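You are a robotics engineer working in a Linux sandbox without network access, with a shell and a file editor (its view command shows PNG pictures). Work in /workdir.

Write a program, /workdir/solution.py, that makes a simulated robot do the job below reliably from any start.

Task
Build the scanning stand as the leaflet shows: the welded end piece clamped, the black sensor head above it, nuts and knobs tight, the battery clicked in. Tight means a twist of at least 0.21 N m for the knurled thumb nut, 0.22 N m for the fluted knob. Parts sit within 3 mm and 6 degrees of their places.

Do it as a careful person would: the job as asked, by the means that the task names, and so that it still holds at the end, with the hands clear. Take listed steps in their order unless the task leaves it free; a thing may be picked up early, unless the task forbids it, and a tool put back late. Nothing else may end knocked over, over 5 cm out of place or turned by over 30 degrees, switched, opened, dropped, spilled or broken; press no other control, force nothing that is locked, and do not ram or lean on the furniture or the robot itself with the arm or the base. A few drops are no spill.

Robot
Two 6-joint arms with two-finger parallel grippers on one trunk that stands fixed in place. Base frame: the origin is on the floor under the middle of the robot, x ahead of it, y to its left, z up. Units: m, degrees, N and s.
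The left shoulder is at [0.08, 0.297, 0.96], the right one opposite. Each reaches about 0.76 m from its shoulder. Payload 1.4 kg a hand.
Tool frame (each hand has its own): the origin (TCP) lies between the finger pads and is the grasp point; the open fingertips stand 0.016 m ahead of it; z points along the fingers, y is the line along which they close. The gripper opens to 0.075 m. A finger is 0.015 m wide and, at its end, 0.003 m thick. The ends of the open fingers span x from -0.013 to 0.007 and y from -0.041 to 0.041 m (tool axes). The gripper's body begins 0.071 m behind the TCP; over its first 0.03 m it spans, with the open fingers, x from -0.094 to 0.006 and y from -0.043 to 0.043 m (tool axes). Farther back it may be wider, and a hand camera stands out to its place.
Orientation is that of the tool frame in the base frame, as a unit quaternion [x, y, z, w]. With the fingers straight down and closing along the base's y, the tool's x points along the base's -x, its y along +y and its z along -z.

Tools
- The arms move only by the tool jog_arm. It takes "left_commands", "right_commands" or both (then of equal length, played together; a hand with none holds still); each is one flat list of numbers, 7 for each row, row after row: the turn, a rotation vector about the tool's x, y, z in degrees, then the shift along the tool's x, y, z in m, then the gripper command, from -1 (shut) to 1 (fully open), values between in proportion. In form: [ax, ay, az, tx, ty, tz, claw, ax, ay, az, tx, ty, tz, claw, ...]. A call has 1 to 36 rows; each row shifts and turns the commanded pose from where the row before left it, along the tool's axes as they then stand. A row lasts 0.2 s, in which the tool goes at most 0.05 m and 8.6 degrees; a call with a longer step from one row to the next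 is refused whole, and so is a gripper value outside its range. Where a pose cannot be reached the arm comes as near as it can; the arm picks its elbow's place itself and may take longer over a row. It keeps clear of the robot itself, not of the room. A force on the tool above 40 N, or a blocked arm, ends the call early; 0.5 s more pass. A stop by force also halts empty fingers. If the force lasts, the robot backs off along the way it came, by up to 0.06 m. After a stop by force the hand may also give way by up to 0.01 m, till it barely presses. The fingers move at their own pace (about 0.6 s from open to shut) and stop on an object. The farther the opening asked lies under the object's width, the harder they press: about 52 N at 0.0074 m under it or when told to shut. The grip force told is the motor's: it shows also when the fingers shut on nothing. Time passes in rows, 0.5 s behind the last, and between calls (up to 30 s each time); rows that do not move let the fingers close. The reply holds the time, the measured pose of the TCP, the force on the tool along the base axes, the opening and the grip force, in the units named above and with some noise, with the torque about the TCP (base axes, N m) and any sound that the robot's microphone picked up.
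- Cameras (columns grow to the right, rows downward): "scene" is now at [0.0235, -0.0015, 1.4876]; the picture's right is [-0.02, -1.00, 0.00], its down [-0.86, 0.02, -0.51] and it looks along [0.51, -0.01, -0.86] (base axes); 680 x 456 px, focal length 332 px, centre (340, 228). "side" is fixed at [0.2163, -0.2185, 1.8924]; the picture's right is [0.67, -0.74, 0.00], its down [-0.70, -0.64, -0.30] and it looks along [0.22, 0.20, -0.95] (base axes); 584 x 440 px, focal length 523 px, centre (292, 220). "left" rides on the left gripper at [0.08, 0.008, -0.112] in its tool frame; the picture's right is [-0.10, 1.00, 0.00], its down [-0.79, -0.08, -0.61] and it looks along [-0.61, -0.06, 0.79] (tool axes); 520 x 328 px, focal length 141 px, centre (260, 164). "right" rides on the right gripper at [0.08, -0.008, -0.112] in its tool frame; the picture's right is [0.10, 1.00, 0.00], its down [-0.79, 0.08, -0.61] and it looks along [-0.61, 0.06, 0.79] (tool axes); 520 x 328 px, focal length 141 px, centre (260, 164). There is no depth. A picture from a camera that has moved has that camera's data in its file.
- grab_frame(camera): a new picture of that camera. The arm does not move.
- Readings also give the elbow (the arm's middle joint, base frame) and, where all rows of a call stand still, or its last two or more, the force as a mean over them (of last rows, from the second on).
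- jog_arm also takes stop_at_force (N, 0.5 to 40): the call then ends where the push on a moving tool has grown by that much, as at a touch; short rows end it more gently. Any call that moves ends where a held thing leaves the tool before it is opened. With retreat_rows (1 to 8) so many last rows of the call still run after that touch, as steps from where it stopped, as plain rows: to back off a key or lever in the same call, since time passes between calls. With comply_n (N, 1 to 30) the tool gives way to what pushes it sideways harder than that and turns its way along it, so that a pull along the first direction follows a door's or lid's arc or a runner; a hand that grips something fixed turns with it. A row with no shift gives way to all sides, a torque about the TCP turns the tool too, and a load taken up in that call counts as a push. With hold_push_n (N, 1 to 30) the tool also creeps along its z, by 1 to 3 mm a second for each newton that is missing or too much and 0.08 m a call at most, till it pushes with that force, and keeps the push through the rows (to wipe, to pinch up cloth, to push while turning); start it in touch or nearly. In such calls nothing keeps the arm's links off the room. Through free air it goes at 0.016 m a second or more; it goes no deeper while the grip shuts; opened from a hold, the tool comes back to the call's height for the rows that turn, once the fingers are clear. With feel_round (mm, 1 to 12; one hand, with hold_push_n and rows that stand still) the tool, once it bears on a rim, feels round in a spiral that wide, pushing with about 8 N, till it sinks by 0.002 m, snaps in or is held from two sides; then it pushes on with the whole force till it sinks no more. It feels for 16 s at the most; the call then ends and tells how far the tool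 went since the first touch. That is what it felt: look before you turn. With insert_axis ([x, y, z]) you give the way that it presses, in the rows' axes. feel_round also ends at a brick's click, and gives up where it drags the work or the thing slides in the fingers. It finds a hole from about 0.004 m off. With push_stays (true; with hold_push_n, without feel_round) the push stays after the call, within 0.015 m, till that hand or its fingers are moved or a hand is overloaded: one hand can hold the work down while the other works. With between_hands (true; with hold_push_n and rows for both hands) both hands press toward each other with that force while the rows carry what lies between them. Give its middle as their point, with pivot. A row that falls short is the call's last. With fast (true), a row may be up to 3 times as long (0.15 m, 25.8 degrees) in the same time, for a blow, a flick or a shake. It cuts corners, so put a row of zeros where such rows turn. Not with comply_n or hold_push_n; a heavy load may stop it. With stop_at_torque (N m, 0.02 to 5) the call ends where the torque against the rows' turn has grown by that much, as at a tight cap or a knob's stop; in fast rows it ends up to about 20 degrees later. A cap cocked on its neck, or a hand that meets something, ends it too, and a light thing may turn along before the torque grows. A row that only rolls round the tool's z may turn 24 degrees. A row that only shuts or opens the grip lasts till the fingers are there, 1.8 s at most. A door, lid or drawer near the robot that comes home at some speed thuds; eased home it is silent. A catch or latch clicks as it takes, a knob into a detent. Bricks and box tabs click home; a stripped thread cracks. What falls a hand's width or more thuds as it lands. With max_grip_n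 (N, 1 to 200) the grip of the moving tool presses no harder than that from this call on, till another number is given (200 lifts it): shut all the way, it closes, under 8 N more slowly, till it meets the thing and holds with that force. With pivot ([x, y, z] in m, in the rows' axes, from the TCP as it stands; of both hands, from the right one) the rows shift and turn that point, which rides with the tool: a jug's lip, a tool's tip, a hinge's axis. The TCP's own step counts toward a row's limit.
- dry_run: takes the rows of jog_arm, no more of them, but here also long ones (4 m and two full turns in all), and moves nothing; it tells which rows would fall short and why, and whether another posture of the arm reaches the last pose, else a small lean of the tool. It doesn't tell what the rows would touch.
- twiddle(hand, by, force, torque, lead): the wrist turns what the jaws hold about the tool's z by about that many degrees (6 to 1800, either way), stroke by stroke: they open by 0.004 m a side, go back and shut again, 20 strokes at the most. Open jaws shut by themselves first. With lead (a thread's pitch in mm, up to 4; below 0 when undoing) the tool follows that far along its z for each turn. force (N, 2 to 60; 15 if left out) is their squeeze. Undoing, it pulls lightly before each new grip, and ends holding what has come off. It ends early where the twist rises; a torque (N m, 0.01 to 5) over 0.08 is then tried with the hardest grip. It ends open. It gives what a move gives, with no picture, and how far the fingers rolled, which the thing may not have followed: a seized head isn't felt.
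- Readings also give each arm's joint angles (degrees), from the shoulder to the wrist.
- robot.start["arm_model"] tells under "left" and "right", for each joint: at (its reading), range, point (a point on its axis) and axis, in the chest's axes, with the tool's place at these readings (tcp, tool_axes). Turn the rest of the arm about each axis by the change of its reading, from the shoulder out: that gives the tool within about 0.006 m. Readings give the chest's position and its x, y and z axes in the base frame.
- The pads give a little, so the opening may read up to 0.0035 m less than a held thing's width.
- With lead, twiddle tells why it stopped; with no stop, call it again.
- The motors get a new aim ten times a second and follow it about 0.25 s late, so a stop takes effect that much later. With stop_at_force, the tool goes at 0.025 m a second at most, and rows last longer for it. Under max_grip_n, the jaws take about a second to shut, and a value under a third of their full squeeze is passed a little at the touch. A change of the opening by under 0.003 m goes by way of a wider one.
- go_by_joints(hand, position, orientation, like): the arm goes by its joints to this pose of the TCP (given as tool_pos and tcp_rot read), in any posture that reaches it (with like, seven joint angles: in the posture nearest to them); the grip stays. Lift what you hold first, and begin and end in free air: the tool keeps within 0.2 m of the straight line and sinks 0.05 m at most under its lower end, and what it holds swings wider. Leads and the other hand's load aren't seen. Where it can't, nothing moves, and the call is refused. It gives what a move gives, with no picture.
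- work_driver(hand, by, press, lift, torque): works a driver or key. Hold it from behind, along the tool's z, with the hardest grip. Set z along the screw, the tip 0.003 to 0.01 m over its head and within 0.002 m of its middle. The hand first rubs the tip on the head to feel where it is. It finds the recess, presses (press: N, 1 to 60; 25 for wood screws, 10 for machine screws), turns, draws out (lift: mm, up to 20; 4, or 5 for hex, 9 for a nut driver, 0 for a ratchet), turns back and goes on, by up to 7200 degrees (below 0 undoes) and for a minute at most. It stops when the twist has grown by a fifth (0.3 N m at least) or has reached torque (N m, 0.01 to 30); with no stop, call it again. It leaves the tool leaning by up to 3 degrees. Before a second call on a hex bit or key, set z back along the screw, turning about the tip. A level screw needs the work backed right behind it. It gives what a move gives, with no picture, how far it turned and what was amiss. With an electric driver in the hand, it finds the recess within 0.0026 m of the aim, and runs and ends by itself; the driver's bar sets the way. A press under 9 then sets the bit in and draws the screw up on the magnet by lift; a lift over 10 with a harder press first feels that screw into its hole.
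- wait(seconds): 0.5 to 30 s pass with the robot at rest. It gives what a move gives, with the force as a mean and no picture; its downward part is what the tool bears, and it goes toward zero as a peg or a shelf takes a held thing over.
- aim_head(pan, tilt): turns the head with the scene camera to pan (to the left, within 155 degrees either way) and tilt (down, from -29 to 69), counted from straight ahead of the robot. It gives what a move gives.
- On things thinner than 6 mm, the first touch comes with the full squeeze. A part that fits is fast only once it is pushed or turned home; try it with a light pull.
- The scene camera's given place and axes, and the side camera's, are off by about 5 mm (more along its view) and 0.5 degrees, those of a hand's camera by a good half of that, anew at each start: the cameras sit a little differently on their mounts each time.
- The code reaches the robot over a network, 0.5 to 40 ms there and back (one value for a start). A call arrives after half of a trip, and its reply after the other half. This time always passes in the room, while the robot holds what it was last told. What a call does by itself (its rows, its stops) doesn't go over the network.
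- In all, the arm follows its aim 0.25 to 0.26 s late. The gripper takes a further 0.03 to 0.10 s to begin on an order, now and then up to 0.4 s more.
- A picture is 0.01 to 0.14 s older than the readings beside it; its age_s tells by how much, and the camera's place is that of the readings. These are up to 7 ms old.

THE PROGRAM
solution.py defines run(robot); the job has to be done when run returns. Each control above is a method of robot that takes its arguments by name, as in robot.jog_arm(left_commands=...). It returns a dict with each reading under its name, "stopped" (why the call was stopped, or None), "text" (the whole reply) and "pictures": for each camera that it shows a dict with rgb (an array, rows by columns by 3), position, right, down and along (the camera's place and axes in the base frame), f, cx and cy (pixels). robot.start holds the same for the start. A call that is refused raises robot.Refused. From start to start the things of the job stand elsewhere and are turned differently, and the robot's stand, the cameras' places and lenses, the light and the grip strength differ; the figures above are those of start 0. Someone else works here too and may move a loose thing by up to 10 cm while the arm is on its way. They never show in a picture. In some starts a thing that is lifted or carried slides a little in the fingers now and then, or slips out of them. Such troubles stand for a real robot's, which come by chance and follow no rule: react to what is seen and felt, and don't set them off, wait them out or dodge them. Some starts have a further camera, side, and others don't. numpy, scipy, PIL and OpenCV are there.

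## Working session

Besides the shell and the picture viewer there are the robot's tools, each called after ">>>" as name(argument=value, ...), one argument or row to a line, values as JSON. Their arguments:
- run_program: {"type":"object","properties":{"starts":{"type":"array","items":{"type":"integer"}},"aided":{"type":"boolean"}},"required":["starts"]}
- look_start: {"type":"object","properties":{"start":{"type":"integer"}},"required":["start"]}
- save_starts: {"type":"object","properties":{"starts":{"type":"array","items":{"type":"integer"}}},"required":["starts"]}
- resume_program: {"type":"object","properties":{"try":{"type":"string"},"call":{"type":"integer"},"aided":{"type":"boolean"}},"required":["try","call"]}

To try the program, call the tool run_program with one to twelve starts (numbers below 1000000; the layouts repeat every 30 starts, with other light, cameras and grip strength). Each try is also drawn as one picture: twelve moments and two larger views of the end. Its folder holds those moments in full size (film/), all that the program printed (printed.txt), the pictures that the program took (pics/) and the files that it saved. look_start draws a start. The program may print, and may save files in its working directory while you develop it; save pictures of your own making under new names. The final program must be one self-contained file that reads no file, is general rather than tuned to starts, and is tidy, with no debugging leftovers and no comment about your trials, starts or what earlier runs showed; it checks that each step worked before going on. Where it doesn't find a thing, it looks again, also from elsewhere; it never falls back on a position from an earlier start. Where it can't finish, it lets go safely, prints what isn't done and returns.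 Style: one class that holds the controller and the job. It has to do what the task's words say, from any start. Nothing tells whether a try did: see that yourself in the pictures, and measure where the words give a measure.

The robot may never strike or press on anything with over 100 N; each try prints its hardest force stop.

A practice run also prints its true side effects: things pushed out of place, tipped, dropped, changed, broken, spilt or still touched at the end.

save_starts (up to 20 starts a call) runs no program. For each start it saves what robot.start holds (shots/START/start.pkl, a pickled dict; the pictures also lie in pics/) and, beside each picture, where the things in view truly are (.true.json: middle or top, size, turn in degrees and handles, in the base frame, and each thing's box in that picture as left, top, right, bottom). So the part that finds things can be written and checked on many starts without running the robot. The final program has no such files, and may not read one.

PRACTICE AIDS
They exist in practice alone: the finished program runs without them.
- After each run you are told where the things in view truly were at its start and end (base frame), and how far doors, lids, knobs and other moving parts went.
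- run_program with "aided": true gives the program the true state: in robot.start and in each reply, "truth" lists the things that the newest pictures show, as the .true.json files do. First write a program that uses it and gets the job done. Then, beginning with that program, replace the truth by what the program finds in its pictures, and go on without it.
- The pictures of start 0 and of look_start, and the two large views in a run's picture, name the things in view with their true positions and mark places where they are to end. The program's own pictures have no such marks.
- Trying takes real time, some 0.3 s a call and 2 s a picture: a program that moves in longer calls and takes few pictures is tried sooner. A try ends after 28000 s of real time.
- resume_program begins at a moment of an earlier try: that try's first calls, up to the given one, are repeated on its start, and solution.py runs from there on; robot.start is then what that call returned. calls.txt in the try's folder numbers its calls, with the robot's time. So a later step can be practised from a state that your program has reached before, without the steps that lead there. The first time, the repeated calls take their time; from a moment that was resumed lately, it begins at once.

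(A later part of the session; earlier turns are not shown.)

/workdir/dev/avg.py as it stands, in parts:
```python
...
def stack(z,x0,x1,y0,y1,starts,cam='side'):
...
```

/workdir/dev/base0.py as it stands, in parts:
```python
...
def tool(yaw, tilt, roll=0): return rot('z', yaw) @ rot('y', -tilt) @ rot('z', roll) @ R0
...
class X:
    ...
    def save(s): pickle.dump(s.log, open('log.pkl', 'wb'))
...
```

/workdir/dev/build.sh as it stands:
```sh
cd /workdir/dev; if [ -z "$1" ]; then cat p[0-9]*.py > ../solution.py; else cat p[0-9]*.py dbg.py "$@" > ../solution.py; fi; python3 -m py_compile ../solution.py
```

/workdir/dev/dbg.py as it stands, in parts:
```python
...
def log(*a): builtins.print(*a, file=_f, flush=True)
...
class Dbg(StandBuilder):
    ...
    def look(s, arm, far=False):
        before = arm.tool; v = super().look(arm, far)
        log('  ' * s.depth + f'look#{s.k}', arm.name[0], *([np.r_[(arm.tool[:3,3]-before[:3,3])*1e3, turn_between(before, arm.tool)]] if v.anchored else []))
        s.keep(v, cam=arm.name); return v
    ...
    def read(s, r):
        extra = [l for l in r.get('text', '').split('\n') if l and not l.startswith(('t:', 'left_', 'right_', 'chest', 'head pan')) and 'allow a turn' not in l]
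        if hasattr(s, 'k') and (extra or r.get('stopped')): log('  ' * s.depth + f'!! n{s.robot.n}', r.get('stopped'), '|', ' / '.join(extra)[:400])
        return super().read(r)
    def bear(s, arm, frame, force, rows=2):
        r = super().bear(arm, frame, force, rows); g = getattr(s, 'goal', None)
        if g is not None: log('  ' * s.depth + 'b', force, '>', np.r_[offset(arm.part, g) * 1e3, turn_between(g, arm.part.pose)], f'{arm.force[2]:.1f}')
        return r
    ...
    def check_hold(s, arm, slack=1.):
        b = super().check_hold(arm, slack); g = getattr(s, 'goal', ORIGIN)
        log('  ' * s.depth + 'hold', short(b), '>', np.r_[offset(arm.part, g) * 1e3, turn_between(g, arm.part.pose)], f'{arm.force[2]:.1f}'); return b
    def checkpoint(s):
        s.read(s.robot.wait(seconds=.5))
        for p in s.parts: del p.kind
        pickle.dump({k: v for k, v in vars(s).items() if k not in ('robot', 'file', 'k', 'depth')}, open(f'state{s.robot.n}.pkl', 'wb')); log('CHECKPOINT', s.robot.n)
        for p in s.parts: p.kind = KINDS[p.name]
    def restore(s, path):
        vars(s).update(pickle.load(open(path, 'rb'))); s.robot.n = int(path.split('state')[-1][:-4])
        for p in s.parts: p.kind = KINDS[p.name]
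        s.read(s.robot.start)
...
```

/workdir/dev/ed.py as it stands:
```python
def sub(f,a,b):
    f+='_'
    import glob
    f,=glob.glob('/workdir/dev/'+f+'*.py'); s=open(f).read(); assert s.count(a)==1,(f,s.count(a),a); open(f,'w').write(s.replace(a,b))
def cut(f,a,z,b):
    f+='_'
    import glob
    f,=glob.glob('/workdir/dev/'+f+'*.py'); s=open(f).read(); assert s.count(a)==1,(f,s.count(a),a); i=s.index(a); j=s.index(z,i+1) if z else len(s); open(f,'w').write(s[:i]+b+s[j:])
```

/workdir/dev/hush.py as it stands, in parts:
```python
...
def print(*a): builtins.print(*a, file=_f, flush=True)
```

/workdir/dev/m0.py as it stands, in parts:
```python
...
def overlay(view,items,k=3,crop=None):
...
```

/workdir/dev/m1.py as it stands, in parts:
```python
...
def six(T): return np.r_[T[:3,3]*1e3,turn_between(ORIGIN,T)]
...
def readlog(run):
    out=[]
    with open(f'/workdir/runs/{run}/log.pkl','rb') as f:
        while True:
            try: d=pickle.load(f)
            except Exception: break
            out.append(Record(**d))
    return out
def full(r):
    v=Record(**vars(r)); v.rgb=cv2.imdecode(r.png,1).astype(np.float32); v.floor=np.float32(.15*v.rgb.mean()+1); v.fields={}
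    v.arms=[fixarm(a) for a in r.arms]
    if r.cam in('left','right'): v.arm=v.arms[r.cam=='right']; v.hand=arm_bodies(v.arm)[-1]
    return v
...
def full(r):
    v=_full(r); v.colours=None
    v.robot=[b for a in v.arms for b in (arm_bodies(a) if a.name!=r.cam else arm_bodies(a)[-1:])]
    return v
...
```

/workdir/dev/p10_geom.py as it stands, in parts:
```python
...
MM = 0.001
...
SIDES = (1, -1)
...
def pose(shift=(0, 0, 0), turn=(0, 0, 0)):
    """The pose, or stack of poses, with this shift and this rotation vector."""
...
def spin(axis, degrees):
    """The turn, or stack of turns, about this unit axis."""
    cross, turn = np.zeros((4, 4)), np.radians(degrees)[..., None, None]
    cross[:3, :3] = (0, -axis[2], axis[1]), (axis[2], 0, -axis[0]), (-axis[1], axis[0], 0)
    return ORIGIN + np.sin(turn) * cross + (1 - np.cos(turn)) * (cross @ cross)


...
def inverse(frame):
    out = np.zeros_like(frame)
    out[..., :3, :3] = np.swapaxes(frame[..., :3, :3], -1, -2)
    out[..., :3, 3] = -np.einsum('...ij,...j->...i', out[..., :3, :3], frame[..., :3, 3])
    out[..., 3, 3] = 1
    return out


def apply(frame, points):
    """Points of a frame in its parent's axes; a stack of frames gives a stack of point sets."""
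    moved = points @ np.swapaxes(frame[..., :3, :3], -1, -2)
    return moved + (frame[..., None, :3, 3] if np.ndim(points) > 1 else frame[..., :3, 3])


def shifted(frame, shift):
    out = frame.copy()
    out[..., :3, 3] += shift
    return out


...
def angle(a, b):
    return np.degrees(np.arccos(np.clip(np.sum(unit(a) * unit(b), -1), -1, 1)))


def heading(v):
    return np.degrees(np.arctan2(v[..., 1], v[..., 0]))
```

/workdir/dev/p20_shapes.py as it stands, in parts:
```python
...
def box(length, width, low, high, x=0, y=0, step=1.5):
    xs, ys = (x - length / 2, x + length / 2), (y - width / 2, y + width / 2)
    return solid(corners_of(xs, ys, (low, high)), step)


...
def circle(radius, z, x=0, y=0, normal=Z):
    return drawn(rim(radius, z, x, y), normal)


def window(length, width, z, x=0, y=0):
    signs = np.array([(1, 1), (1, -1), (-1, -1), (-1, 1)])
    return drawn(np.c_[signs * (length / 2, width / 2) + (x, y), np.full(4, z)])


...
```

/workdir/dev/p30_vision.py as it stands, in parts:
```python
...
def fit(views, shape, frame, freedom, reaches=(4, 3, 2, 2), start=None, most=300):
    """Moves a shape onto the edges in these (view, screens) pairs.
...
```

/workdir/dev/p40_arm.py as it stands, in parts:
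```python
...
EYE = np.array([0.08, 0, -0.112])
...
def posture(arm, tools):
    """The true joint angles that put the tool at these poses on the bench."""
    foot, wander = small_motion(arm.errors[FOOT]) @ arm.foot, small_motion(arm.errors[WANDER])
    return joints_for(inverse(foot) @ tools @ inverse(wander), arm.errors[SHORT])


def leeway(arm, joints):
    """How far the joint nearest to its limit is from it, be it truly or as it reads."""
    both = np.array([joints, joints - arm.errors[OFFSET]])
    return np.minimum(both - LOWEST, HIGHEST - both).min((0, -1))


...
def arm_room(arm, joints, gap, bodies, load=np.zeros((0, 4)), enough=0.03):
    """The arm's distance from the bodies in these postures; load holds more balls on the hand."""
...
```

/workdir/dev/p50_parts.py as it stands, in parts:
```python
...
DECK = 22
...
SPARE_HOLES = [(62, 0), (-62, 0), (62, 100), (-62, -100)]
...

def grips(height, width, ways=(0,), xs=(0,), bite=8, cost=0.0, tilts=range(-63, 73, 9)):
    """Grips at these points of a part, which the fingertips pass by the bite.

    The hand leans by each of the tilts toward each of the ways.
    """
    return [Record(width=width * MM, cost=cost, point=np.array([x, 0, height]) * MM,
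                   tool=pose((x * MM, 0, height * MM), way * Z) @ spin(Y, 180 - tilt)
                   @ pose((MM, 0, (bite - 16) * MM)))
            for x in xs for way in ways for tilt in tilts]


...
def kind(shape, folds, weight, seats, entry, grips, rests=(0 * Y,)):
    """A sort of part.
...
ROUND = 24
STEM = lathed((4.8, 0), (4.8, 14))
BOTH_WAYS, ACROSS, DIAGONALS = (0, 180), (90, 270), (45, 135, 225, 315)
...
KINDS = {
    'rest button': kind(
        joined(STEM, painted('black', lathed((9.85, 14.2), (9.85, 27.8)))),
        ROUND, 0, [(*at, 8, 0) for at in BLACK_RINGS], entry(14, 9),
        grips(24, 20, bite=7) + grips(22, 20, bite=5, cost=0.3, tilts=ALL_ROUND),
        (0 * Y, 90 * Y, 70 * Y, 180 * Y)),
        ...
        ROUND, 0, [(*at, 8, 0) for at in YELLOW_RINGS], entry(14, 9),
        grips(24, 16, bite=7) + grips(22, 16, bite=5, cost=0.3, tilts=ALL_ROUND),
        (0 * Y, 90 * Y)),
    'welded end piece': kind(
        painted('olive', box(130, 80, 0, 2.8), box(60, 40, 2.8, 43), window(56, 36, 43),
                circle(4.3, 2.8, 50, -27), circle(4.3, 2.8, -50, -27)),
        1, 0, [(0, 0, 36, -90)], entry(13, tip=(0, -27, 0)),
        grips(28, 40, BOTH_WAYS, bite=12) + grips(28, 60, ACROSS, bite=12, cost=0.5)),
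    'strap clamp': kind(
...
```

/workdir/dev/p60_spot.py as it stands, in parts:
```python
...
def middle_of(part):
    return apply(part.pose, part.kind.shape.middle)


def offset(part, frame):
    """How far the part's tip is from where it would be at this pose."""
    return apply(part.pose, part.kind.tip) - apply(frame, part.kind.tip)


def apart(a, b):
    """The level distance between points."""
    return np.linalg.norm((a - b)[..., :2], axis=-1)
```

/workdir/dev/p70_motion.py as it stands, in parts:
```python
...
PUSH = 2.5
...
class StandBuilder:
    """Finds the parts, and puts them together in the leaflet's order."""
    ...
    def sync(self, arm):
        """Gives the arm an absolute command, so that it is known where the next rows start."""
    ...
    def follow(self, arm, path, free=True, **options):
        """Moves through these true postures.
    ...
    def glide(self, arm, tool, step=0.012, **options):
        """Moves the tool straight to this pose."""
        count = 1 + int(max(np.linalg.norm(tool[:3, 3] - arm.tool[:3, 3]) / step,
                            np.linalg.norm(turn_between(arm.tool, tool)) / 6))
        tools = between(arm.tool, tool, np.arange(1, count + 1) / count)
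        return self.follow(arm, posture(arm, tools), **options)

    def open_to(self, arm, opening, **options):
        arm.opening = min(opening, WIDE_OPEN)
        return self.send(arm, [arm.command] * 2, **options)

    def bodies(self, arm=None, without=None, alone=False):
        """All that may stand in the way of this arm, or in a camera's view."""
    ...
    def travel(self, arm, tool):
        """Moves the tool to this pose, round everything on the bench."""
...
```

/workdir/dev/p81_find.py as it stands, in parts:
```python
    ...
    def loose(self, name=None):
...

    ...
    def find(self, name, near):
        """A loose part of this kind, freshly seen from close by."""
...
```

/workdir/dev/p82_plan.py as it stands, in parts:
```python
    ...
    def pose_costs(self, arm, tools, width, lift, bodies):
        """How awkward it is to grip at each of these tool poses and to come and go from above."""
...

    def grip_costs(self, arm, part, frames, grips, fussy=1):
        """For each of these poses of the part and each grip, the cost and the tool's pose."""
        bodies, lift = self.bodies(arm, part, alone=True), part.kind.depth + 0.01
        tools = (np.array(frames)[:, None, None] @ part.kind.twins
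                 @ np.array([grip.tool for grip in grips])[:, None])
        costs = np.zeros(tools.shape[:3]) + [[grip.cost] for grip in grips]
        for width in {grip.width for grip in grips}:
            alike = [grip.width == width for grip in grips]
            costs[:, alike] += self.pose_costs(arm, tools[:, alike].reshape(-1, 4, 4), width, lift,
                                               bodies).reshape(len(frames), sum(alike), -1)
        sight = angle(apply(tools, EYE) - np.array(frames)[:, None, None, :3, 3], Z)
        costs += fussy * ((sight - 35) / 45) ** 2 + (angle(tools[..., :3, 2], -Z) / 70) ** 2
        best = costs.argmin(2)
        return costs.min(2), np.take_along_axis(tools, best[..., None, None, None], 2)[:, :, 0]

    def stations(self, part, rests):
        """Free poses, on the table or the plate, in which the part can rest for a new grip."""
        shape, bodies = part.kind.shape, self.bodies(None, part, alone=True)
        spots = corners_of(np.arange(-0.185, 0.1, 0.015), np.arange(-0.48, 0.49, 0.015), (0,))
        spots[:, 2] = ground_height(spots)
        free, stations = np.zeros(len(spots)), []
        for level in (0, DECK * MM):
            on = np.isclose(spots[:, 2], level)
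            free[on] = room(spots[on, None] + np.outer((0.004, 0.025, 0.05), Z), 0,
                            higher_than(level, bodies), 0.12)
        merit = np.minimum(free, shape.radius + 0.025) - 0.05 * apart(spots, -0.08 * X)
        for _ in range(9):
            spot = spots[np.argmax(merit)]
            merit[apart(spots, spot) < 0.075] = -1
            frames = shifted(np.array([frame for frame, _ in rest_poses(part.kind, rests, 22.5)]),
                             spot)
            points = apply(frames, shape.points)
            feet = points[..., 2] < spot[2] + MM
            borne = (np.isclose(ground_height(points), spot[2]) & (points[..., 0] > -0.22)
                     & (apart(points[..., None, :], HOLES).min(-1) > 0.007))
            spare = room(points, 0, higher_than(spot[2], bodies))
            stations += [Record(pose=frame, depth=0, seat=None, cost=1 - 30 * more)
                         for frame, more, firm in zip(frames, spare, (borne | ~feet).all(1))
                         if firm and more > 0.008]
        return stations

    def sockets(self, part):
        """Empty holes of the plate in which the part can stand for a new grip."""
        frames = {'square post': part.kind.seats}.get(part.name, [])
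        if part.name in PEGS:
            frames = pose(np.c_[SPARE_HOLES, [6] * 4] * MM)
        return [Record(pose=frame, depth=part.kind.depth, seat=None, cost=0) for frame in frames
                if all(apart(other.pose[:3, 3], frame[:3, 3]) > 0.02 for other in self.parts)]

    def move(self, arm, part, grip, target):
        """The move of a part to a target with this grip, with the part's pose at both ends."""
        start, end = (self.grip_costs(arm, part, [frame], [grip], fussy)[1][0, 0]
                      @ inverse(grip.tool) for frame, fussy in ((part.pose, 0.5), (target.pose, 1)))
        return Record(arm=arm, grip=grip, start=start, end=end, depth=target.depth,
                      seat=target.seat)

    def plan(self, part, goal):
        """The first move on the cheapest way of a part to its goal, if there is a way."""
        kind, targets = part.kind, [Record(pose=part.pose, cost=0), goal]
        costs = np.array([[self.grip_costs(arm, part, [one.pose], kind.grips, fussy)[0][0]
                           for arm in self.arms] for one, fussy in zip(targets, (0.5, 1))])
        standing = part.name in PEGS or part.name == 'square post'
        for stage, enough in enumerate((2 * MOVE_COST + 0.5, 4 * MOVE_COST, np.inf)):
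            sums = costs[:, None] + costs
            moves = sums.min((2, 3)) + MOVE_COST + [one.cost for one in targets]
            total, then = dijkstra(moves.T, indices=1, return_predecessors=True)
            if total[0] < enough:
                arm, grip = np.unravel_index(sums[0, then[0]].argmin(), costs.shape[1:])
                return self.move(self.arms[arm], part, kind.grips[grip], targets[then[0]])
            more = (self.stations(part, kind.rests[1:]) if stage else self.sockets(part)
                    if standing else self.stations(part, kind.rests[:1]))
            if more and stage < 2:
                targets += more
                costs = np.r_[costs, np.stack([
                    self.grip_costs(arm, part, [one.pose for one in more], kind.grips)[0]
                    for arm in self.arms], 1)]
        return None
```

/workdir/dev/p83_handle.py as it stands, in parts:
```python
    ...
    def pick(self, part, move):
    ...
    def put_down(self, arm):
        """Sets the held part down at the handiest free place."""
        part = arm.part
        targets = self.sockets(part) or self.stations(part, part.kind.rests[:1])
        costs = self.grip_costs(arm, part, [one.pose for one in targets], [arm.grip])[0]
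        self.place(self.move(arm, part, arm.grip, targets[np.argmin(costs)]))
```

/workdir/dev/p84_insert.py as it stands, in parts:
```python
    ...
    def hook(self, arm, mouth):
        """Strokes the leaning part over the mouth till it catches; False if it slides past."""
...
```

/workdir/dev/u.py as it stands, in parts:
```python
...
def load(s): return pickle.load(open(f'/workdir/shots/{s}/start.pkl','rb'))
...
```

View /workdir/v/a.png

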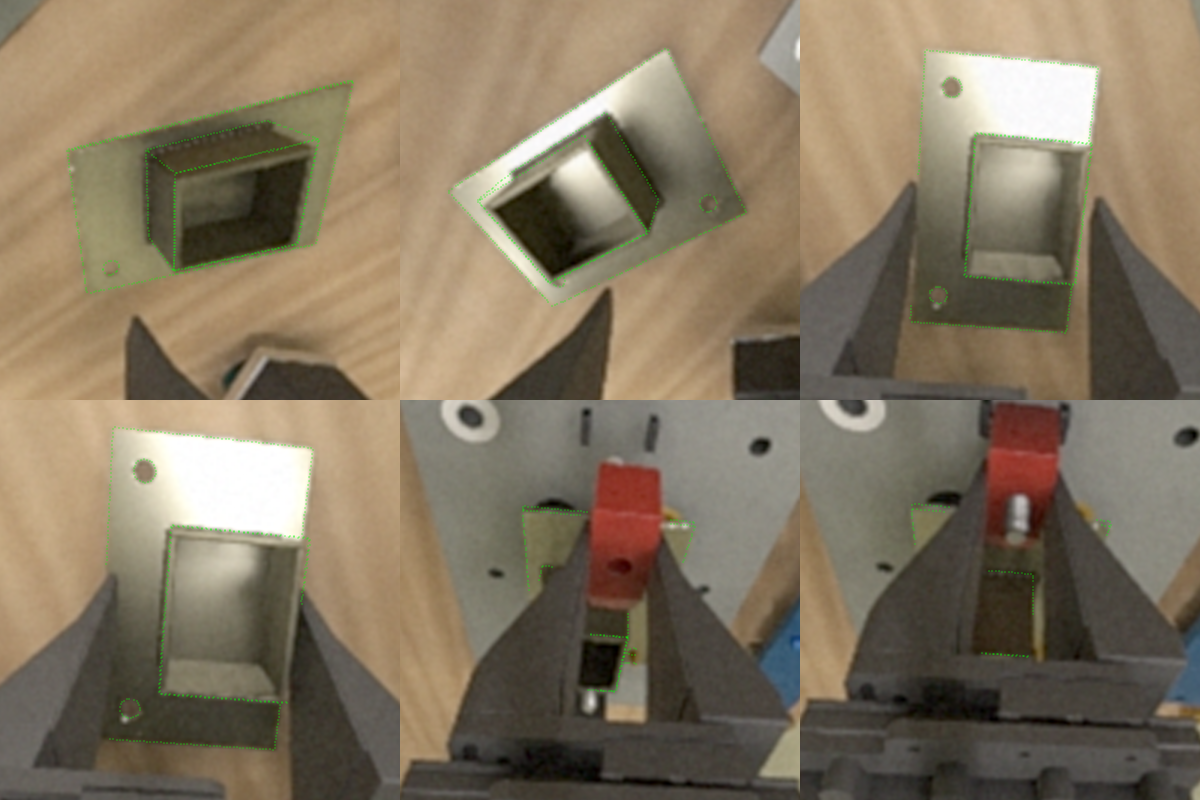

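```bash
cd /workdir/dev; python3 - <<'E'
from ed import *
sub('p50',"""box(130, 80, 0, 2.8), box(60, 40, 2.8, 43), window(56, 36, 43),
                circle(4.3, 2.8, 50, -27), circle(4.3, 2.8, -50, -27)),""","""box(130, 80, 0, 2.8), *[circle(4.4, 2.8, 50 * s, -27) for s in SIDES],
                box(56, 45, 2.8, 42.6, y=9.5), window(50, 39, 42.6, y=9.5)),""")
sub('p50',"grips(28, 40, BOTH_WAYS, bite=12) + grips(28, 60, ACROSS, bite=12, cost=0.5)),","grips(28, 45, BOTH_WAYS, y=9.5, bite=12) + grips(28, 56, ACROSS, y=9.5, bite=12, cost=0.5)),")
sub('p50',"xs=(0,), bite=8,","xs=(0,), y=0, bite=8,")
sub('p50',"np.array([x, 0, height])","np.array([x, y, height])")
sub('p50',"pose((x * MM, 0, height * MM), way * Z)","pose(np.array([x, y, height]) * MM, way * Z)")
E
cat >> m1.py <<'E'
def restored(path):
    s=StandBuilder.__new__(StandBuilder); vars(s).update(pickle.load(open(path,'rb')))
    for p in s.parts: p.kind=KINDS[p.name]
    return s
E
cat > an36.py <<'E'
exec(open('m1.py').read())
import resource
for run in ('022_start8','022_start9'):
    s=restored(f'../runs/{run}/state54.pkl'); K=KINDS['rest button']
    part=min(s.loose('rest button'),key=lambda p:apart(middle_of(p),K.seats[0][:3,3])); print(six(part.pose))
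    for F in [part.pose]+K.seats+[t.pose for t in s.sockets(part)]:
        print(six(F)[:3],[(round(c.min(),1),np.isfinite(c).sum()) for a in s.arms for c in [s.grip_costs(a,part,[F],K.grips)[0][0]]])
    print(resource.getrusage(0).ru_maxrss/1e3, len(K.grips), len(s.stations(part,K.rests[1:])))
E
python3 an36.py
```

```text
[107.25 126.99  -0.03  -0.04  -0.04  -0.01]
[107.25 126.99  -0.03] [(np.float64(0.6), np.int64(6)), (np.float64(1.7), np.int64(2))]
[ 27.00 -50.00   8.00] [(np.float64(inf), np.int64(0)), (np.float64(0.3), np.int64(14))]
[ 27.00  50.00   8.00] [(np.float64(0.8), np.int64(10)), (np.float64(0.6), np.int64(12))]
[-27.00   0.00   8.00] [(np.float64(0.6), np.int64(12)), (np.float64(0.3), np.int64(14))]
[ 62.00   0.00   6.00] [(np.float64(inf), np.int64(0)), (np.float64(2.5), np.int64(2))]
[-62.00   0.00   6.00] [(np.float64(0.6), np.int64(2)), (np.float64(0.5), np.int64(2))]
[  62.00  100.00    6.00] [(np.float64(inf), np.int64(0)), (np.float64(inf), np.int64(0))]
[ -62.00 -100.00    6.00] [(np.float64(inf), np.int64(0)), (np.float64(0.5), np.int64(2))]
131.392 56 166
[ 46.12 229.85  -0.01   0.01  -0.14   0.00]
[ 46.12 229.85  -0.01] [(np.float64(0.2), np.int64(12)), (np.float64(inf), np.int64(0))]
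[ 27.00 -50.00   8.00] [(np.float64(inf), np.int64(0)), (np.float64(0.9), np.int64(10))]
[ 27.00  50.00   8.00] [(np.float64(inf), np.int64(0)), (np.float64(inf), np.int64(0))]
[-27.00   0.00   8.00] [(np.float64(0.9), np.int64(10)), (np.float64(0.6), np.int64(12))]
[ 62.00   0.00   6.00] [(np.float64(inf), np.int64(0)), (np.float64(inf), np.int64(0))]
[-62.00   0.00   6.00] [(np.float64(0.8), np.int64(2)), (np.float64(0.5), np.int64(2))]
[  62.00  100.00    6.00] [(np.float64(inf), np.int64(0)), (np.float64(inf), np.int64(0))]
[ -62.00 -100.00    6.00] [(np.float64(inf), np.int64(0)), (np.float64(0.5), np.int64(2))]
131.392 56 158
```

```bash
cd /workdir/dev; python3 - <<'E'
from ed import *
sub('p82',"frames = pose(np.c_[SPARE_HOLES, [6] * 4] * MM)","frames = pose(np.c_[SPARE_HOLES, [PEG_FOOT] * 4] * MM)")
s=open('p50_parts.py').read().replace("(*at, 8, 0)","(*at, PEG_FOOT, 0)").replace("STEM = lathed","PEG_FOOT = DECK - 14\nSTEM = lathed"); open('p50_parts.py','w').write(s)
E
cat > an36.py <<'E'
exec(open('m1.py').read())
s=restored(f'../runs/022_start9/state54.pkl')
for p in s.parts: print(p.name,six(p.pose),round(p.score,2))
L=readlog('022_start9'); v=full(L[0]); u.save('a',overlay(v,[(p.kind.shape,p.pose,[]) for p in s.parts],2))
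E
python3 an36.py
```

```text
square post [113.54 351.04   3.99  -0.15  -0.07   0.66] 1.76
square post [ 113.30  287.08    4.00    0.03    0.09    0.10] 2.0
sensor bridge [-155.11   -0.25    8.43    0.50    0.47   90.13] 2.39
welded end piece [-144.72 -373.96    0.14   -0.69   -0.23  -23.93] 2.11
battery [  36.50 -325.44   -0.08   -0.64   -0.47   15.55] 2.41
black sensor head [ -42.66 -217.75   -0.47   -0.68   -0.83   60.37] 1.61
strap clamp [ -49.26  353.39   -0.00   -0.09    0.28 -145.93] 1.81
strap clamp [ 34.08 375.84  -0.24  -0.13   0.17  90.97] 1.54
knurled thumb nut [-204.75  241.43   -0.08   -0.05    0.07    0.84] 2.26
reference target [ -1.14 513.30  -0.27   0.09  -0.15  -0.10] 2.23
knurled thumb nut [ 35.31 290.47  -0.01  -0.02   0.04  -0.17] 2.09
fluted knob [  40.94 -236.84    0.02    0.01   -0.15   -0.12] 1.74
fluted knob [ 124.98 -481.51    0.14    0.20    0.28    0.10] 1.71
rest button [-214.28  470.96   -0.04    0.05   -0.09   -1.24] 1.77
locating pin [  8.69 431.46   0.02   0.04  -0.14   0.12] 1.63
rest button [-31.27 261.95   0.01   0.13   0.02  -0.19] 1.55
rest button [ 46.12 229.85  -0.01   0.01  -0.14   0.00] 1.5
locating pin [-42.91 196.15   0.04   0.04  -0.11  -0.03] 1.46
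reference target [126.39 142.93  -0.08   0.16   0.03   0.40] 1.23
```

View /workdir/v/a.png

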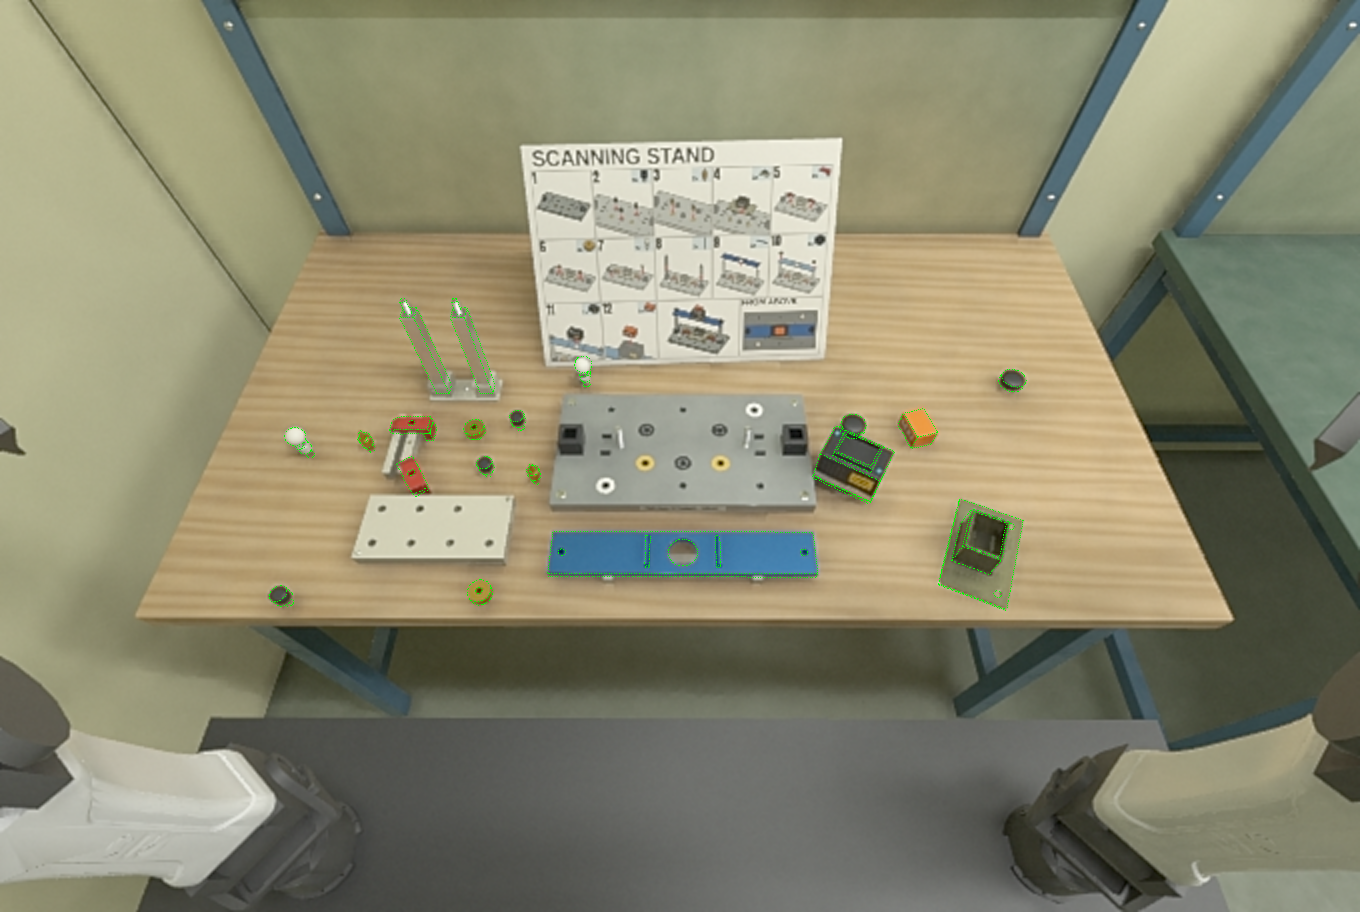

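```bash
cd /workdir/dev; cat > an36.py <<'E'
exec(open('m1.py').read())
s=restored(f'../runs/022_start9/state54.pkl'); K=KINDS['rest button']
for a,F in zip(s.arms,(K.seats[1],K.seats[0])):
  print(a.name, six(s.fixtures[-1][1]))
  for g in K.grips[:16]:
    T=F@K.twins@g.tool; q=posture(a,np.array([shifted(T,up*Z) for up in (0,.006,.012,.024)])); lw=leeway(a,q).min(0); B=s.bodies(a,None,True)
    fr=np.array([arm_room(a,q,.03,[b]).min(0) for b in B]); ok=lw>0
    if ok.any(): j=np.argmax(np.where(ok,fr.min(0),-1)); print(round(180-six(g.tool)[4]),ok.sum(),round(fr[:,j].min()*1e3,1),fr[:,j].argmin(),q[0,j])
E
python3 an36.py
```

```text
left [176.00  -2.00   0.00  -0.52  30.00   1.95]
297 1 -30.7 1 [ -9.14  78.88 -33.03 -62.07 -62.01 109.17]
306 1 -24.0 1 [-10.07  76.14 -34.48 -54.17 -53.21 106.50]
315 1 -25.7 1 [-11.44  74.06 -36.59 -47.72 -44.29 105.70]
324 1 -18.7 1 [-13.21  73.04 -40.21 -41.35 -35.34 105.93]
333 1 -9.2 1 [-15.31  73.66 -46.33 -34.13 -26.42 106.84]
27 7 0.8 1 [-23.56  72.45 -52.43 -36.92 -21.38 -48.29]
36 8 0.4 1 [-32.96  68.56 -42.80 -43.49  30.88  57.68]
45 9 0.2 1 [-35.44  64.34 -30.99 -55.37  39.32  57.13]
54 9 0.1 1 [-37.79  62.42 -22.47 -66.83  47.78  55.32]
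63 9 -7.5 0 [-39.92  62.13 -15.68 -79.68  56.08  51.46]
72 9 -30.9 0 [-11.54  68.57 -22.97 -76.34 -69.18 -56.65]
right [176.00  -2.00   0.00  -0.52  30.00   1.95]
297 2 -30.6 1 [   7.84   73.58  -21.90  -66.91   62.04 -107.93]
306 3 -18.0 1 [ 44.26  82.49 -49.43 -33.01 -53.42  90.47]
315 3 -3.4 1 [ 42.82  78.15 -46.41 -32.99 -44.40  92.40]
324 3 1.5 1 [ 40.98  75.21 -45.77 -31.54 -35.36  94.37]
333 3 1.6 1 [ 38.77  73.70 -47.36 -28.77 -26.32  96.44]
342 3 2.0 1 [ 36.27  74.00 -51.80 -24.35 -17.29  98.67]
351 2 2.4 1 [ 32.91  66.46 -39.64 -30.33  -7.56 116.88]
18 6 1.4 1 [ 25.56  69.95 -49.07 -35.39  10.34  32.56]
27 9 0.8 1 [ 22.35  69.47 -47.33 -32.72  25.11  64.66]
36 10 0.4 1 [ 33.38  71.94 -50.60 -28.75 -34.74 -76.38]
45 10 0.2 1 [ 36.11  70.53 -44.87 -33.41 -43.88 -78.26]
54 10 0.1 1 [ 37.80  57.55 -13.10 -70.70 -48.25 -56.20]
63 10 -7.5 0 [ 40.03  57.86  -7.31 -82.86 -56.67 -52.57]
72 10 -30.9 0 [ 42.72  76.04 -42.33 -38.68 -71.35 -84.30]
```

```bash
cd /workdir/dev; python3 - <<'E'
from ed import *
s=open('p50_parts.py').read().replace("grips(24, 20, bite=7)","grips(25, 20, bite=6.5)").replace("grips(24, 16, bite=7)","grips(25, 16, bite=6.5)"); open('p50_parts.py','w').write(s)
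cut('p82','    def grip_costs','    def stations','''    def grip_costs(self, arm, part, frame, grips, fussy=1):
        """For each grip on the part at this pose, the least cost and the tool's pose for it."""
        bodies, lift = self.bodies(arm, part, alone=True), part.kind.depth + 0.01
        tools = frame @ part.kind.twins @ np.array([grip.tool for grip in grips])[:, None]
        costs = np.zeros(tools.shape[:2]) + [[grip.cost] for grip in grips]
        for width in {grip.width for grip in grips}:
            alike = [grip.width == width for grip in grips]
            costs[alike] += self.pose_costs(arm, tools[alike].reshape(-1, 4, 4), width, lift,
                                            bodies).reshape(sum(alike), -1)
        sight = angle(apply(tools, EYE) - frame[:3, 3], Z)
        costs += fussy * ((sight - 35) / 45) ** 2 + (angle(tools[..., :3, 2], -Z) / 70) ** 2
        return costs.min(1), tools[np.arange(len(grips)), costs.argmin(1)]

''')
sub('p82',"self.grip_costs(arm, part, [frame], [grip], fussy)[1][0, 0]","self.grip_costs(arm, part, frame, [grip], fussy)[1][0]")
sub('p82',"self.grip_costs(arm, part, [one.pose], kind.grips, fussy)[0][0]","self.grip_costs(arm, part, one.pose, kind.grips, fussy)[0]")
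sub('p82',"""np.stack([
                    self.grip_costs(arm, part, [one.pose for one in more], kind.grips)[0]
                    for arm in self.arms], 1)]""","""[[self.grip_costs(arm, part, one.pose, kind.grips)[0]
                                       for arm in self.arms] for one in more]]""")
sub('p83',"costs = self.grip_costs(arm, part, [one.pose for one in targets], [arm.grip])[0]","costs = [self.grip_costs(arm, part, one.pose, [arm.grip])[0] for one in targets]")
E
cat > e10.py <<'E'
def run(robot):
    s=Dbg(robot); s.restore('/workdir/runs/022_start1/state494.pkl')
    try:
        name='knurled thumb nut'; K=KINDS[name]; F=K.seats[1]
        part=s.find(name,F[:3,3]); m=s.plan(part,Record(pose=F,depth=K.depth,seat=1,cost=0))
        m=s.move(m.arm,part,K.grips[[round(180-six(g.tool)[4]) for g in K.grips].index(27)],Record(pose=F,depth=K.depth,seat=1))
        arm=m.arm; s.pick(part,m); s.check_hold(arm)
        yaws=np.arange(-180,180,5); fr=F@spin(Z,yaws); c=s.pose_costs(arm,fr@m.grip.tool,m.grip.width,.02,s.bodies(arm,part)); log(list(zip(yaws[c<9],c[c<9].round(1))).__repr__().replace('np.int64','').replace('np.float64',''))
        s.goal=m.end; s.travel(arm, shifted(m.end, (m.depth + 0.012) * Z) @ inverse(arm.hold)); s.check_hold(arm)
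        s.checkpoint()
        for k in range(3):
            ok=s.hook(arm,shifted(m.end,K.depth*Z)); s.bear(arm, shifted(m.end, offset(part, m.end)), -PUSH * Z, 3); s.check_hold(arm,.5)
            for d in (X,-X,Y,-Y): s.bear(arm, shifted(m.end, offset(part, m.end)), 2.5*d-PUSH * Z, 3)
            s.glide(arm,shifted(arm.tool,.015*Z),free=False); s.sync(arm)
    except Exception: log(traceback.format_exc())
E
sh build.sh e10.py
```

```text
(no output)
```

>>> resume_program(
  try="022_start1",
  call=494,
  aided=true,
)

```text
start 1: the program ran to its end; ended at 772 s after 64 calls; force stops 0; side effects: ss nut0 is still touched; picture: runs/023_start1/film.png
truly, at the start (base frame, m): rest button middle [0.265, 0.123, 0.754], turned -148.0 degrees; rest button middle [0.358, 0.453, 0.754], turned 86.0 degrees; rest button middle [0.462, 0.491, 0.754], turned -93.0 degrees; locating pin middle [0.399, 0.476, 0.761], turned 137.0 degrees; locating pin middle [0.324, 0.186, 0.761], turned 11.0 degrees; reference target middle [0.518, 0.325, 0.768], turned -163.0 degrees; reference target middle [0.52, 0.227, 0.768], turned 118.0 degrees; welded end piece middle [0.366, -0.265, 0.761], turned 62.0 degrees; strap clamp middle [0.277, 0.414, 0.746], turned 101.0 degrees; strap clamp middle [0.492, 0.395, 0.754], turned 77.0 degrees; square post middle [0.595, 0.35, 0.83], turned -90.0 degrees; square post middle [0.595, 0.286, 0.83], turned -90.0 degrees; sensor bridge middle [0.326, 0.0, 0.762], turned -90.0 degrees; black sensor head middle [0.505, -0.295, 0.78], turned 130.0 degrees; knurled thumb nut middle [0.284, 0.212, 0.748], turned 173.0 degrees; knurled thumb nut middle [0.428, 0.412, 0.748], turned -81.0 degrees
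truly, at the end (base frame, m): rest button middle [0.509, -0.05, 0.762], turned 27.0 degrees; rest button middle [0.509, 0.05, 0.762], turned -76.0 degrees; rest button middle [0.455, 0.0, 0.762], turned 12.0 degrees; locating pin middle [0.455, 0.05, 0.768], turned -101.0 degrees; locating pin middle [0.455, -0.05, 0.768], turned -102.0 degrees; reference target middle [0.518, 0.325, 0.768], turned -163.0 degrees; reference target middle [0.52, 0.227, 0.768], turned 118.0 degrees; welded end piece middle [0.482, 0.0, 0.797], turned -90.0 degrees; strap clamp middle [0.482, 0.081, 0.776], turned 90.0 degrees; strap clamp middle [0.482, -0.081, 0.776], turned -90.0 degrees; square post middle [0.595, 0.35, 0.83], turned -90.0 degrees; square post middle [0.595, 0.286, 0.83], turned -90.0 degrees; sensor bridge middle [0.326, 0.0, 0.762], turned -90.0 degrees; black sensor head middle [0.505, -0.295, 0.78], turned 130.0 degrees; knurled thumb nut middle [0.482, 0.084, 0.805], turned 170.0 degrees; knurled thumb nut middle [0.428, 0.412, 0.748], turned -81.0 degrees
```

```bash
cd /workdir/runs; cut -c1-900 023_start1/out.txt | grep -v "look#"
```

```text
find n494 t0 knurled thumb nut [ 0.0 84.0 49.0]
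  find -> knurled thumb nut
plan n500 t714 knurled thumb nut target[ 0.0 84.0 49.0  0.0  0.0  0.0] seat 1
  plan -> left grip[ -1.0   0.0  19.0   0.0 180.0   0.0] -> [-0.0 84.0 49.0  0.0  0.0 75.0] seat 1 q[-22.1  52.8 -21.4 -30.6  -0.3  96.9]
pick n500 t714 knurled thumb nut left grip[ -4.5   0.0  17.7   0.0 153.0   0.0] -> [  0.0  84.0  49.0   0.0  -0.0 -90.0] seat 1 q[-22.6  47.1 -10.6 -47.0 -25.2 -65.0]
  track -> found 0.95/133 amt [-0.0 -0.0 -0.1 -0.0 -0.0  0.0]
  track -> found 0.95/131 amt [-0.0 -0.3 -0.1  0.2  0.1  0.0]
hold found 0.87/100 amt [ 0.5 -0.3  0.1  0.1 -0.0] > [-200.5  131.0    0.6    0.1    0.5   -4.6] -3.1
[((-135), (2.5)), ((-130), (1.4)), ((-125), (0.7)), ((-120), (0.4)), ((-115), (0.3)), ((-110), (0.3)), ((-105), (0.2)), ((-100), (0.2)), ((-95), (0.1)), ((-90), (0.1)), ((-85), (0.1)), ((-80), (0.2)), ((-75), (0.2)), ((-70), (0.2)), ((-65), (0.3)), ((-60), (0.4)), ((-55), (0.4)), ((-50), (0.5)), ((-45), (0.6)), ((-40), (0.6)), ((-35), (0.6)), ((-30), (0.6)), ((-25), (0.6)), ((-20), (0.6)), ((-15), (0.6)), ((-10), (0.6)), ((-5), (0.6)), ((0), (0.6)), ((5), (0.6)), ((10), (0.6)), ((15), (0.6)), ((20), (0.6)), ((25), (0.6)), ((30), (0.6)), ((35), (0.6)), ((40), (0.6)), ((45), (0.6)), ((50), (0.5)), ((55), (0.5)), ((60), (0.4)), ((65), (0.3)), ((70), (0.4)), ((75), (0.9)), ((80), (1.8))]
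hold found 0.89/100 amt [-0.1  0.2 -0.2 -0.2  0.0] > [-1.5  1.1 25.9 -0.1 -0.1  0.3] 0.0
CHECKPOINT 515
hook n515 t732 left [  0.0  84.0  64.0   0.0  -0.0 -90.0]
  hold found 0.94/100 amt [ 0.0 -0.1 -0.1 -0.1  0.0] > [-4.1 -0.1 17.8  0.1 -7.9 -0.1] -0.9
  b [ 0.0 -0.0 -2.5] > [-3.5  0.7 14.5 -0.1 -7.7 -0.1] 5.1
  b [ 0.5 -0.0 -2.5] > [-3.1 -0.1 14.6 -0.2 -8.0 -0.0] 5.3
  b [ 1.0  0.0 -2.5] > [-2.1  0.8 14.7 -0.3 -8.1  0.3] 1.5
  b [ 1.5 -0.2 -2.5] > [ 0.2 -0.6 11.5 -0.1 -8.6  0.1] 1.1
  b [ 2.0  0.2 -2.5] > [ 0.6 -0.6  8.3 -0.0 -8.5 -0.0] 2.9
  hook -> True
b [-0.0 -0.0 -2.5] > [ 0.2 -0.9  6.4  0.6 -0.7 -0.2] 3.7
hold found 0.91/101 amt [-0.1  0.2  0.1 -0.8 -0.0] > [ 0.2 -1.0  7.1 -0.3 -0.8 -0.1] 3.7
b [ 2.5  0.0 -2.5] > [ 0.4 -0.3  6.7 -0.2 -0.5 -0.2] 3.5
b [-2.5 -0.0 -2.5] > [-1.4 -0.3  6.8 -0.0  0.1 -0.2] 4.5
b [ 0.0  2.5 -2.5] > [ 0.5  0.5  6.7  0.1 -0.4 -0.2] 4.9
b [-0.0 -2.5 -2.5] > [ 0.0 -1.3  7.2 -0.2 -0.2 -0.3] 5.2
hook n532 t747 left [  0.0  84.0  64.0   0.0  -0.0 -90.0]
  hold found 0.89/99 amt [-0.1 -0.3 -0.1 -0.4  0.0] > [-3.4 -0.8 18.9  3.5 -7.0 -0.0] -0.9
  b [ 0.0  0.0 -2.5] > [-0.2 -0.2 14.1  3.9 -7.1  0.2] 2.3
  b [ 0.4  0.3 -2.5] > [ 0.4 -0.4 10.8  4.2 -7.4  0.0] 1.4
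  hook -> True
b [-0.0 -0.0 -2.5] > [ 0.1 -0.7  6.1  1.1 -1.0 -0.1] 1.6
hold found 0.91/101 amt [-0.4  0.3  0.1 -1.2 -0.0] > [ 0.3 -1.1  6.9 -0.1 -1.2 -0.1] 1.6
b [ 2.5  0.0 -2.5] > [ 0.9 -1.0  6.8  0.1 -0.8 -0.1] 4.1
b [-2.5 -0.0 -2.5] > [-0.0  1.0  6.8  0.4  0.0 -0.1] 6.2
b [ 0.0  2.5 -2.5] > [ 0.9  0.2  6.7  0.4 -0.5  0.0] 5.4
b [-0.0 -2.5 -2.5] > [ 0.1 -1.5  7.1  0.1 -0.3 -0.0] 4.6
hook n546 t760 left [  0.0  84.0  64.0   0.0  -0.0 -90.0]
  hold found 0.82/100 amt [ 1.3  0.2  0.1 -0.2 -0.0] > [ 1.6 -0.4  7.8 -0.9 -8.0  1.2] -9.5
  hook -> True
b [-0.0 -0.0 -2.5] > [ 0.4  0.2  5.2  1.2 -0.6 -0.5] 1.5
hold found 0.89/96 amt [-1.5  0.1  0.0 -1.1 -0.0] > [ 0.2 -0.9  6.9  0.1 -0.7 -0.5] 1.5
b [ 2.5  0.0 -2.5] > [ 0.4 -0.8  7.0  0.2 -0.7 -0.5] 2.9
b [-2.5 -0.0 -2.5] > [-1.6 -0.7  6.9  0.3 -0.1 -0.6] 4.2
b [ 0.0  2.5 -2.5] > [ 0.6  0.2  6.7  0.6 -0.6 -0.6] 6.0
b [-0.0 -2.5 -2.5] > [-0.5 -1.3  6.9  0.1 -0.4 -0.5] 3.0
```

```bash
cd /workdir/dev; cat > e10.py <<'E'
def run(robot):
    s=Dbg(robot); s.restore('/workdir/runs/023_start1/state515.pkl')
    try:
        arm=s.arms[0]; part=arm.part; K=part.kind; F=K.seats[1]; end=s.goal
        ok=s.hook(arm,shifted(end,K.depth*Z)); s.bear(arm, shifted(end, offset(part, end)), -PUSH * Z, 3); s.check_hold(arm,.5)
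        h=offset(part,end)[2]; now=-90
        def arc(a,b,h,step=8): 
            y=np.linspace(a,b,int(abs(a-b)/step)+2)[1:]; return posture(arm,shifted(F,h*Z)@spin(Z,y)@arm.grip.tool)
        def tq(): return arm.moment[2]+np.cross(arm.tool[:3,3]-F[:3,3],arm.force)[2]
        arm.part=None
        for k in range(16):
            s.open_to(arm,.035); s.follow(arm,arc(now,70,h),free=False)
            part.pose=shifted(F,h*Z); v=s.look(arm); b=fit([(v,v.robot)],K.shape,part.pose,np.diag([.5*MM,.5*MM,3*MM,.1,.1,.01])); h=b.pose[2,3]-F[2,3]
            s.open_to(arm,0,max_grip_n=12); t0=tq(); out=[]
            for a,c in ((70,10),(10,-60),(-60,-120)):
                r=s.follow(arm,arc(a,c,h-.002*(k<2)),free=False,stop_at_torque=.15); out.append(tq())
                if r['stopped']: break
            now=heading((arm.tool@inverse(arm.grip.tool))[:3,0])
            log(f'stroke {k} t{s.robot.t:.0f} h {h*1e3:.1f} found {b.found:.2f} gap {arm.gap*1e3:.1f} grip {r["left_gripper_force"]} tq {t0:.2f}',[round(float(x),2) for x in out],round(now),[(t['centre'][2],t['yaw']) for t in s.robot.truth if 'nut' in t['name'] and t['centre'][2]>.78])
        s.open_to(arm,.035); s.follow(arm,arc(now,0,h),free=False); s.checkpoint()
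    except Exception: log(traceback.format_exc())
E
sh build.sh e10.py
```

```text
(no output)
```

>>> resume_program(
  try="023_start1",
  call=515,
  aided=true,
)

```text
start 1: the program ran to its end; ended at 1004 s after 123 calls; force stops 0; side effects: none; picture: runs/024_start1/film.png
truly, at the start (base frame, m): rest button middle [0.265, 0.123, 0.754], turned -148.0 degrees; rest button middle [0.358, 0.453, 0.754], turned 86.0 degrees; rest button middle [0.462, 0.491, 0.754], turned -93.0 degrees; locating pin middle [0.399, 0.476, 0.761], turned 137.0 degrees; locating pin middle [0.324, 0.186, 0.761], turned 11.0 degrees; reference target middle [0.518, 0.325, 0.768], turned -163.0 degrees; reference target middle [0.52, 0.227, 0.768], turned 118.0 degrees; welded end piece middle [0.366, -0.265, 0.761], turned 62.0 degrees; strap clamp middle [0.277, 0.414, 0.746], turned 101.0 degrees; strap clamp middle [0.492, 0.395, 0.754], turned 77.0 degrees; square post middle [0.595, 0.35, 0.83], turned -90.0 degrees; square post middle [0.595, 0.286, 0.83], turned -90.0 degrees; sensor bridge middle [0.326, 0.0, 0.762], turned -90.0 degrees; black sensor head middle [0.505, -0.295, 0.78], turned 130.0 degrees; knurled thumb nut middle [0.284, 0.212, 0.748], turned 173.0 degrees; knurled thumb nut middle [0.428, 0.412, 0.748], turned -81.0 degrees
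truly, at the end (base frame, m): locating pin middle [0.455, 0.05, 0.768], turned -101.0 degrees; reference target middle [0.518, 0.325, 0.768], turned -163.0 degrees; reference target middle [0.52, 0.227, 0.768], turned 118.0 degrees; welded end piece middle [0.482, 0.0, 0.797], turned -90.0 degrees; strap clamp middle [0.482, 0.081, 0.775], turned 90.0 degrees; strap clamp middle [0.482, -0.081, 0.776], turned -90.0 degrees; square post middle [0.595, 0.35, 0.83], turned -90.0 degrees; square post middle [0.595, 0.286, 0.83], turned -90.0 degrees; sensor bridge middle [0.326, 0.0, 0.762], turned -90.0 degrees; black sensor head middle [0.505, -0.295, 0.78], turned 130.0 degrees; knurled thumb nut middle [0.482, 0.084, 0.797], turned 158.0 degrees; knurled thumb nut middle [0.428, 0.412, 0.748], turned -81.0 degrees; fluted knob middle [0.646, -0.292, 0.751], turned -22.0 degrees; fluted knob middle [0.537, -0.418, 0.751], turned -135.0 degrees; sensor battery middle [0.619, -0.115, 0.754], turned 159.0 degrees; scanning stand leaflet middle [0.788, 0.09, 0.873], turned -94.0 degrees
```

```bash
cd /workdir/runs; cut -c1-300 024_start1/out.txt | grep -v "look#"
```

```text
hook n515 t0 left [  0.0  84.0  64.0   0.0  -0.0 -90.0]
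  hold found 0.94/100 amt [ 0.0 -0.1 -0.1 -0.1  0.0] > [-2.7 -0.5 20.3 -0.2 -8.2 -0.0] 0.2
  b [ 0.0 -0.0 -2.5] > [-2.8  0.5 14.8 -0.1 -7.9  0.0] 4.1
  b [ 0.5 -0.0 -2.5] > [-2.9  0.1 14.9 -0.1 -8.0  0.0] 5.5
  b [ 1.0 -0.0 -2.5] > [-3.2 -1.1 14.6 -0.0 -7.9 -0.0] 1.4
  b [ 1.5  0.2 -2.5] > [ 0.6 -0.5 13.2  0.1 -8.6  0.1] 2.2
  b [ 2.0  0.2 -2.5] > [ 1.0 -0.5  8.6  0.1 -8.5 -0.1] 1.5
  hook -> True
b [-0.0 -0.0 -2.5] > [ 0.0 -0.9  6.4  0.6 -0.6  0.0] 2.8
hold found 0.86/100 amt [-0.2  0.1  0.1 -0.8 -0.0] > [ 0.1 -1.0  7.1 -0.3 -0.7 -0.1] 2.8
stroke 0 t760 h 7.5 found 0.93 gap 26.4 grip 12.4 tq -0.06 [0.09, 0.05, 0.08] -120 [(0.805, 176.0)]
stroke 1 t779 h 6.8 found 0.93 gap 26.4 grip 11.9 tq -0.06 [0.07, 0.08, 0.05] -120 [(0.804, -12.0)]
stroke 2 t795 h 6.2 found 0.89 gap 26.4 grip 11.9 tq -0.05 [0.13, 0.08, 0.12] -120 [(0.803, 168.0)]
stroke 3 t812 h 5.5 found 0.92 gap 26.4 grip 11.5 tq -0.07 [0.12, 0.14, 0.08] -120 [(0.803, -12.0)]
stroke 4 t830 h 5.0 found 0.96 gap 26.4 grip 11.8 tq -0.03 [0.09, 0.07, 0.03] -120 [(0.802, 168.0)]
stroke 5 t848 h 4.3 found 0.95 gap 26.4 grip 11.5 tq -0.03 [0.1, 0.16, 0.07] -120 [(0.801, -12.0)]
stroke 6 t865 h 3.8 found 0.95 gap 26.4 grip 12.1 tq -0.09 [0.13, 0.08, 0.07] -120 [(0.801, 169.0)]
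stroke 7 t883 h 3.1 found 0.96 gap 26.4 grip 11.7 tq -0.07 [0.13, 0.1, 0.09] -120 [(0.8, -12.0)]
stroke 8 t901 h 2.6 found 0.95 gap 26.4 grip 11.8 tq -0.07 [0.1, 0.08, 0.08] -120 [(0.8, 168.0)]
stroke 9 t920 h 1.9 found 0.92 gap 26.4 grip 10.3 tq -0.09 [0.12, 0.09, 0.08] -120 [(0.799, -12.0)]
stroke 10 t937 h 1.2 found 0.98 gap 26.4 grip 11.3 tq -0.06 [0.12, 0.06, 0.05] -120 [(0.798, 168.0)]
stroke 11 t956 h 0.7 found 0.93 gap 26.4 grip 11.1 tq -0.07 [0.09, 0.1, 0.16] -120 [(0.798, -12.0)]
!! n615 stopped in row 3 (left hand): the torque grew by the amount asked; the commanded pose is now the measured one | stopped in row 3 (left hand): the torque grew by the amount asked; the commanded pose is now the measured one
stroke 12 t966 h 0.0 found 0.91 gap 26.4 grip 11.8 tq -0.05 [-0.05] 53 [(0.797, 169.0)]
stroke 13 t981 h 0.1 found 0.90 gap 27.2 grip 10.6 tq -0.01 [0.18, 0.13, 0.11] -120 [(0.797, 161.0)]
!! n628 stopped in row 7 (left hand): the torque grew by the amount asked; the commanded pose is now the measured one | stopped in row 7 (left hand): the torque grew by the amount asked; the commanded pose is now the measured one
stroke 14 t992 h -0.1 found 0.91 gap 27.2 grip 11.0 tq -0.07 [-0.08] 42 [(0.797, 159.0)]
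!! n634 stopped in row 7 (left hand): the torque grew by the amount asked; the commanded pose is now the measured one | stopped in row 7 (left hand): the torque grew by the amount asked; the commanded pose is now the measured one
stroke 15 t999 h 0.1 found 0.92 gap 27.2 grip 10.2 tq -0.07 [-0.06] 42 [(0.797, 158.0)]
CHECKPOINT 638
```

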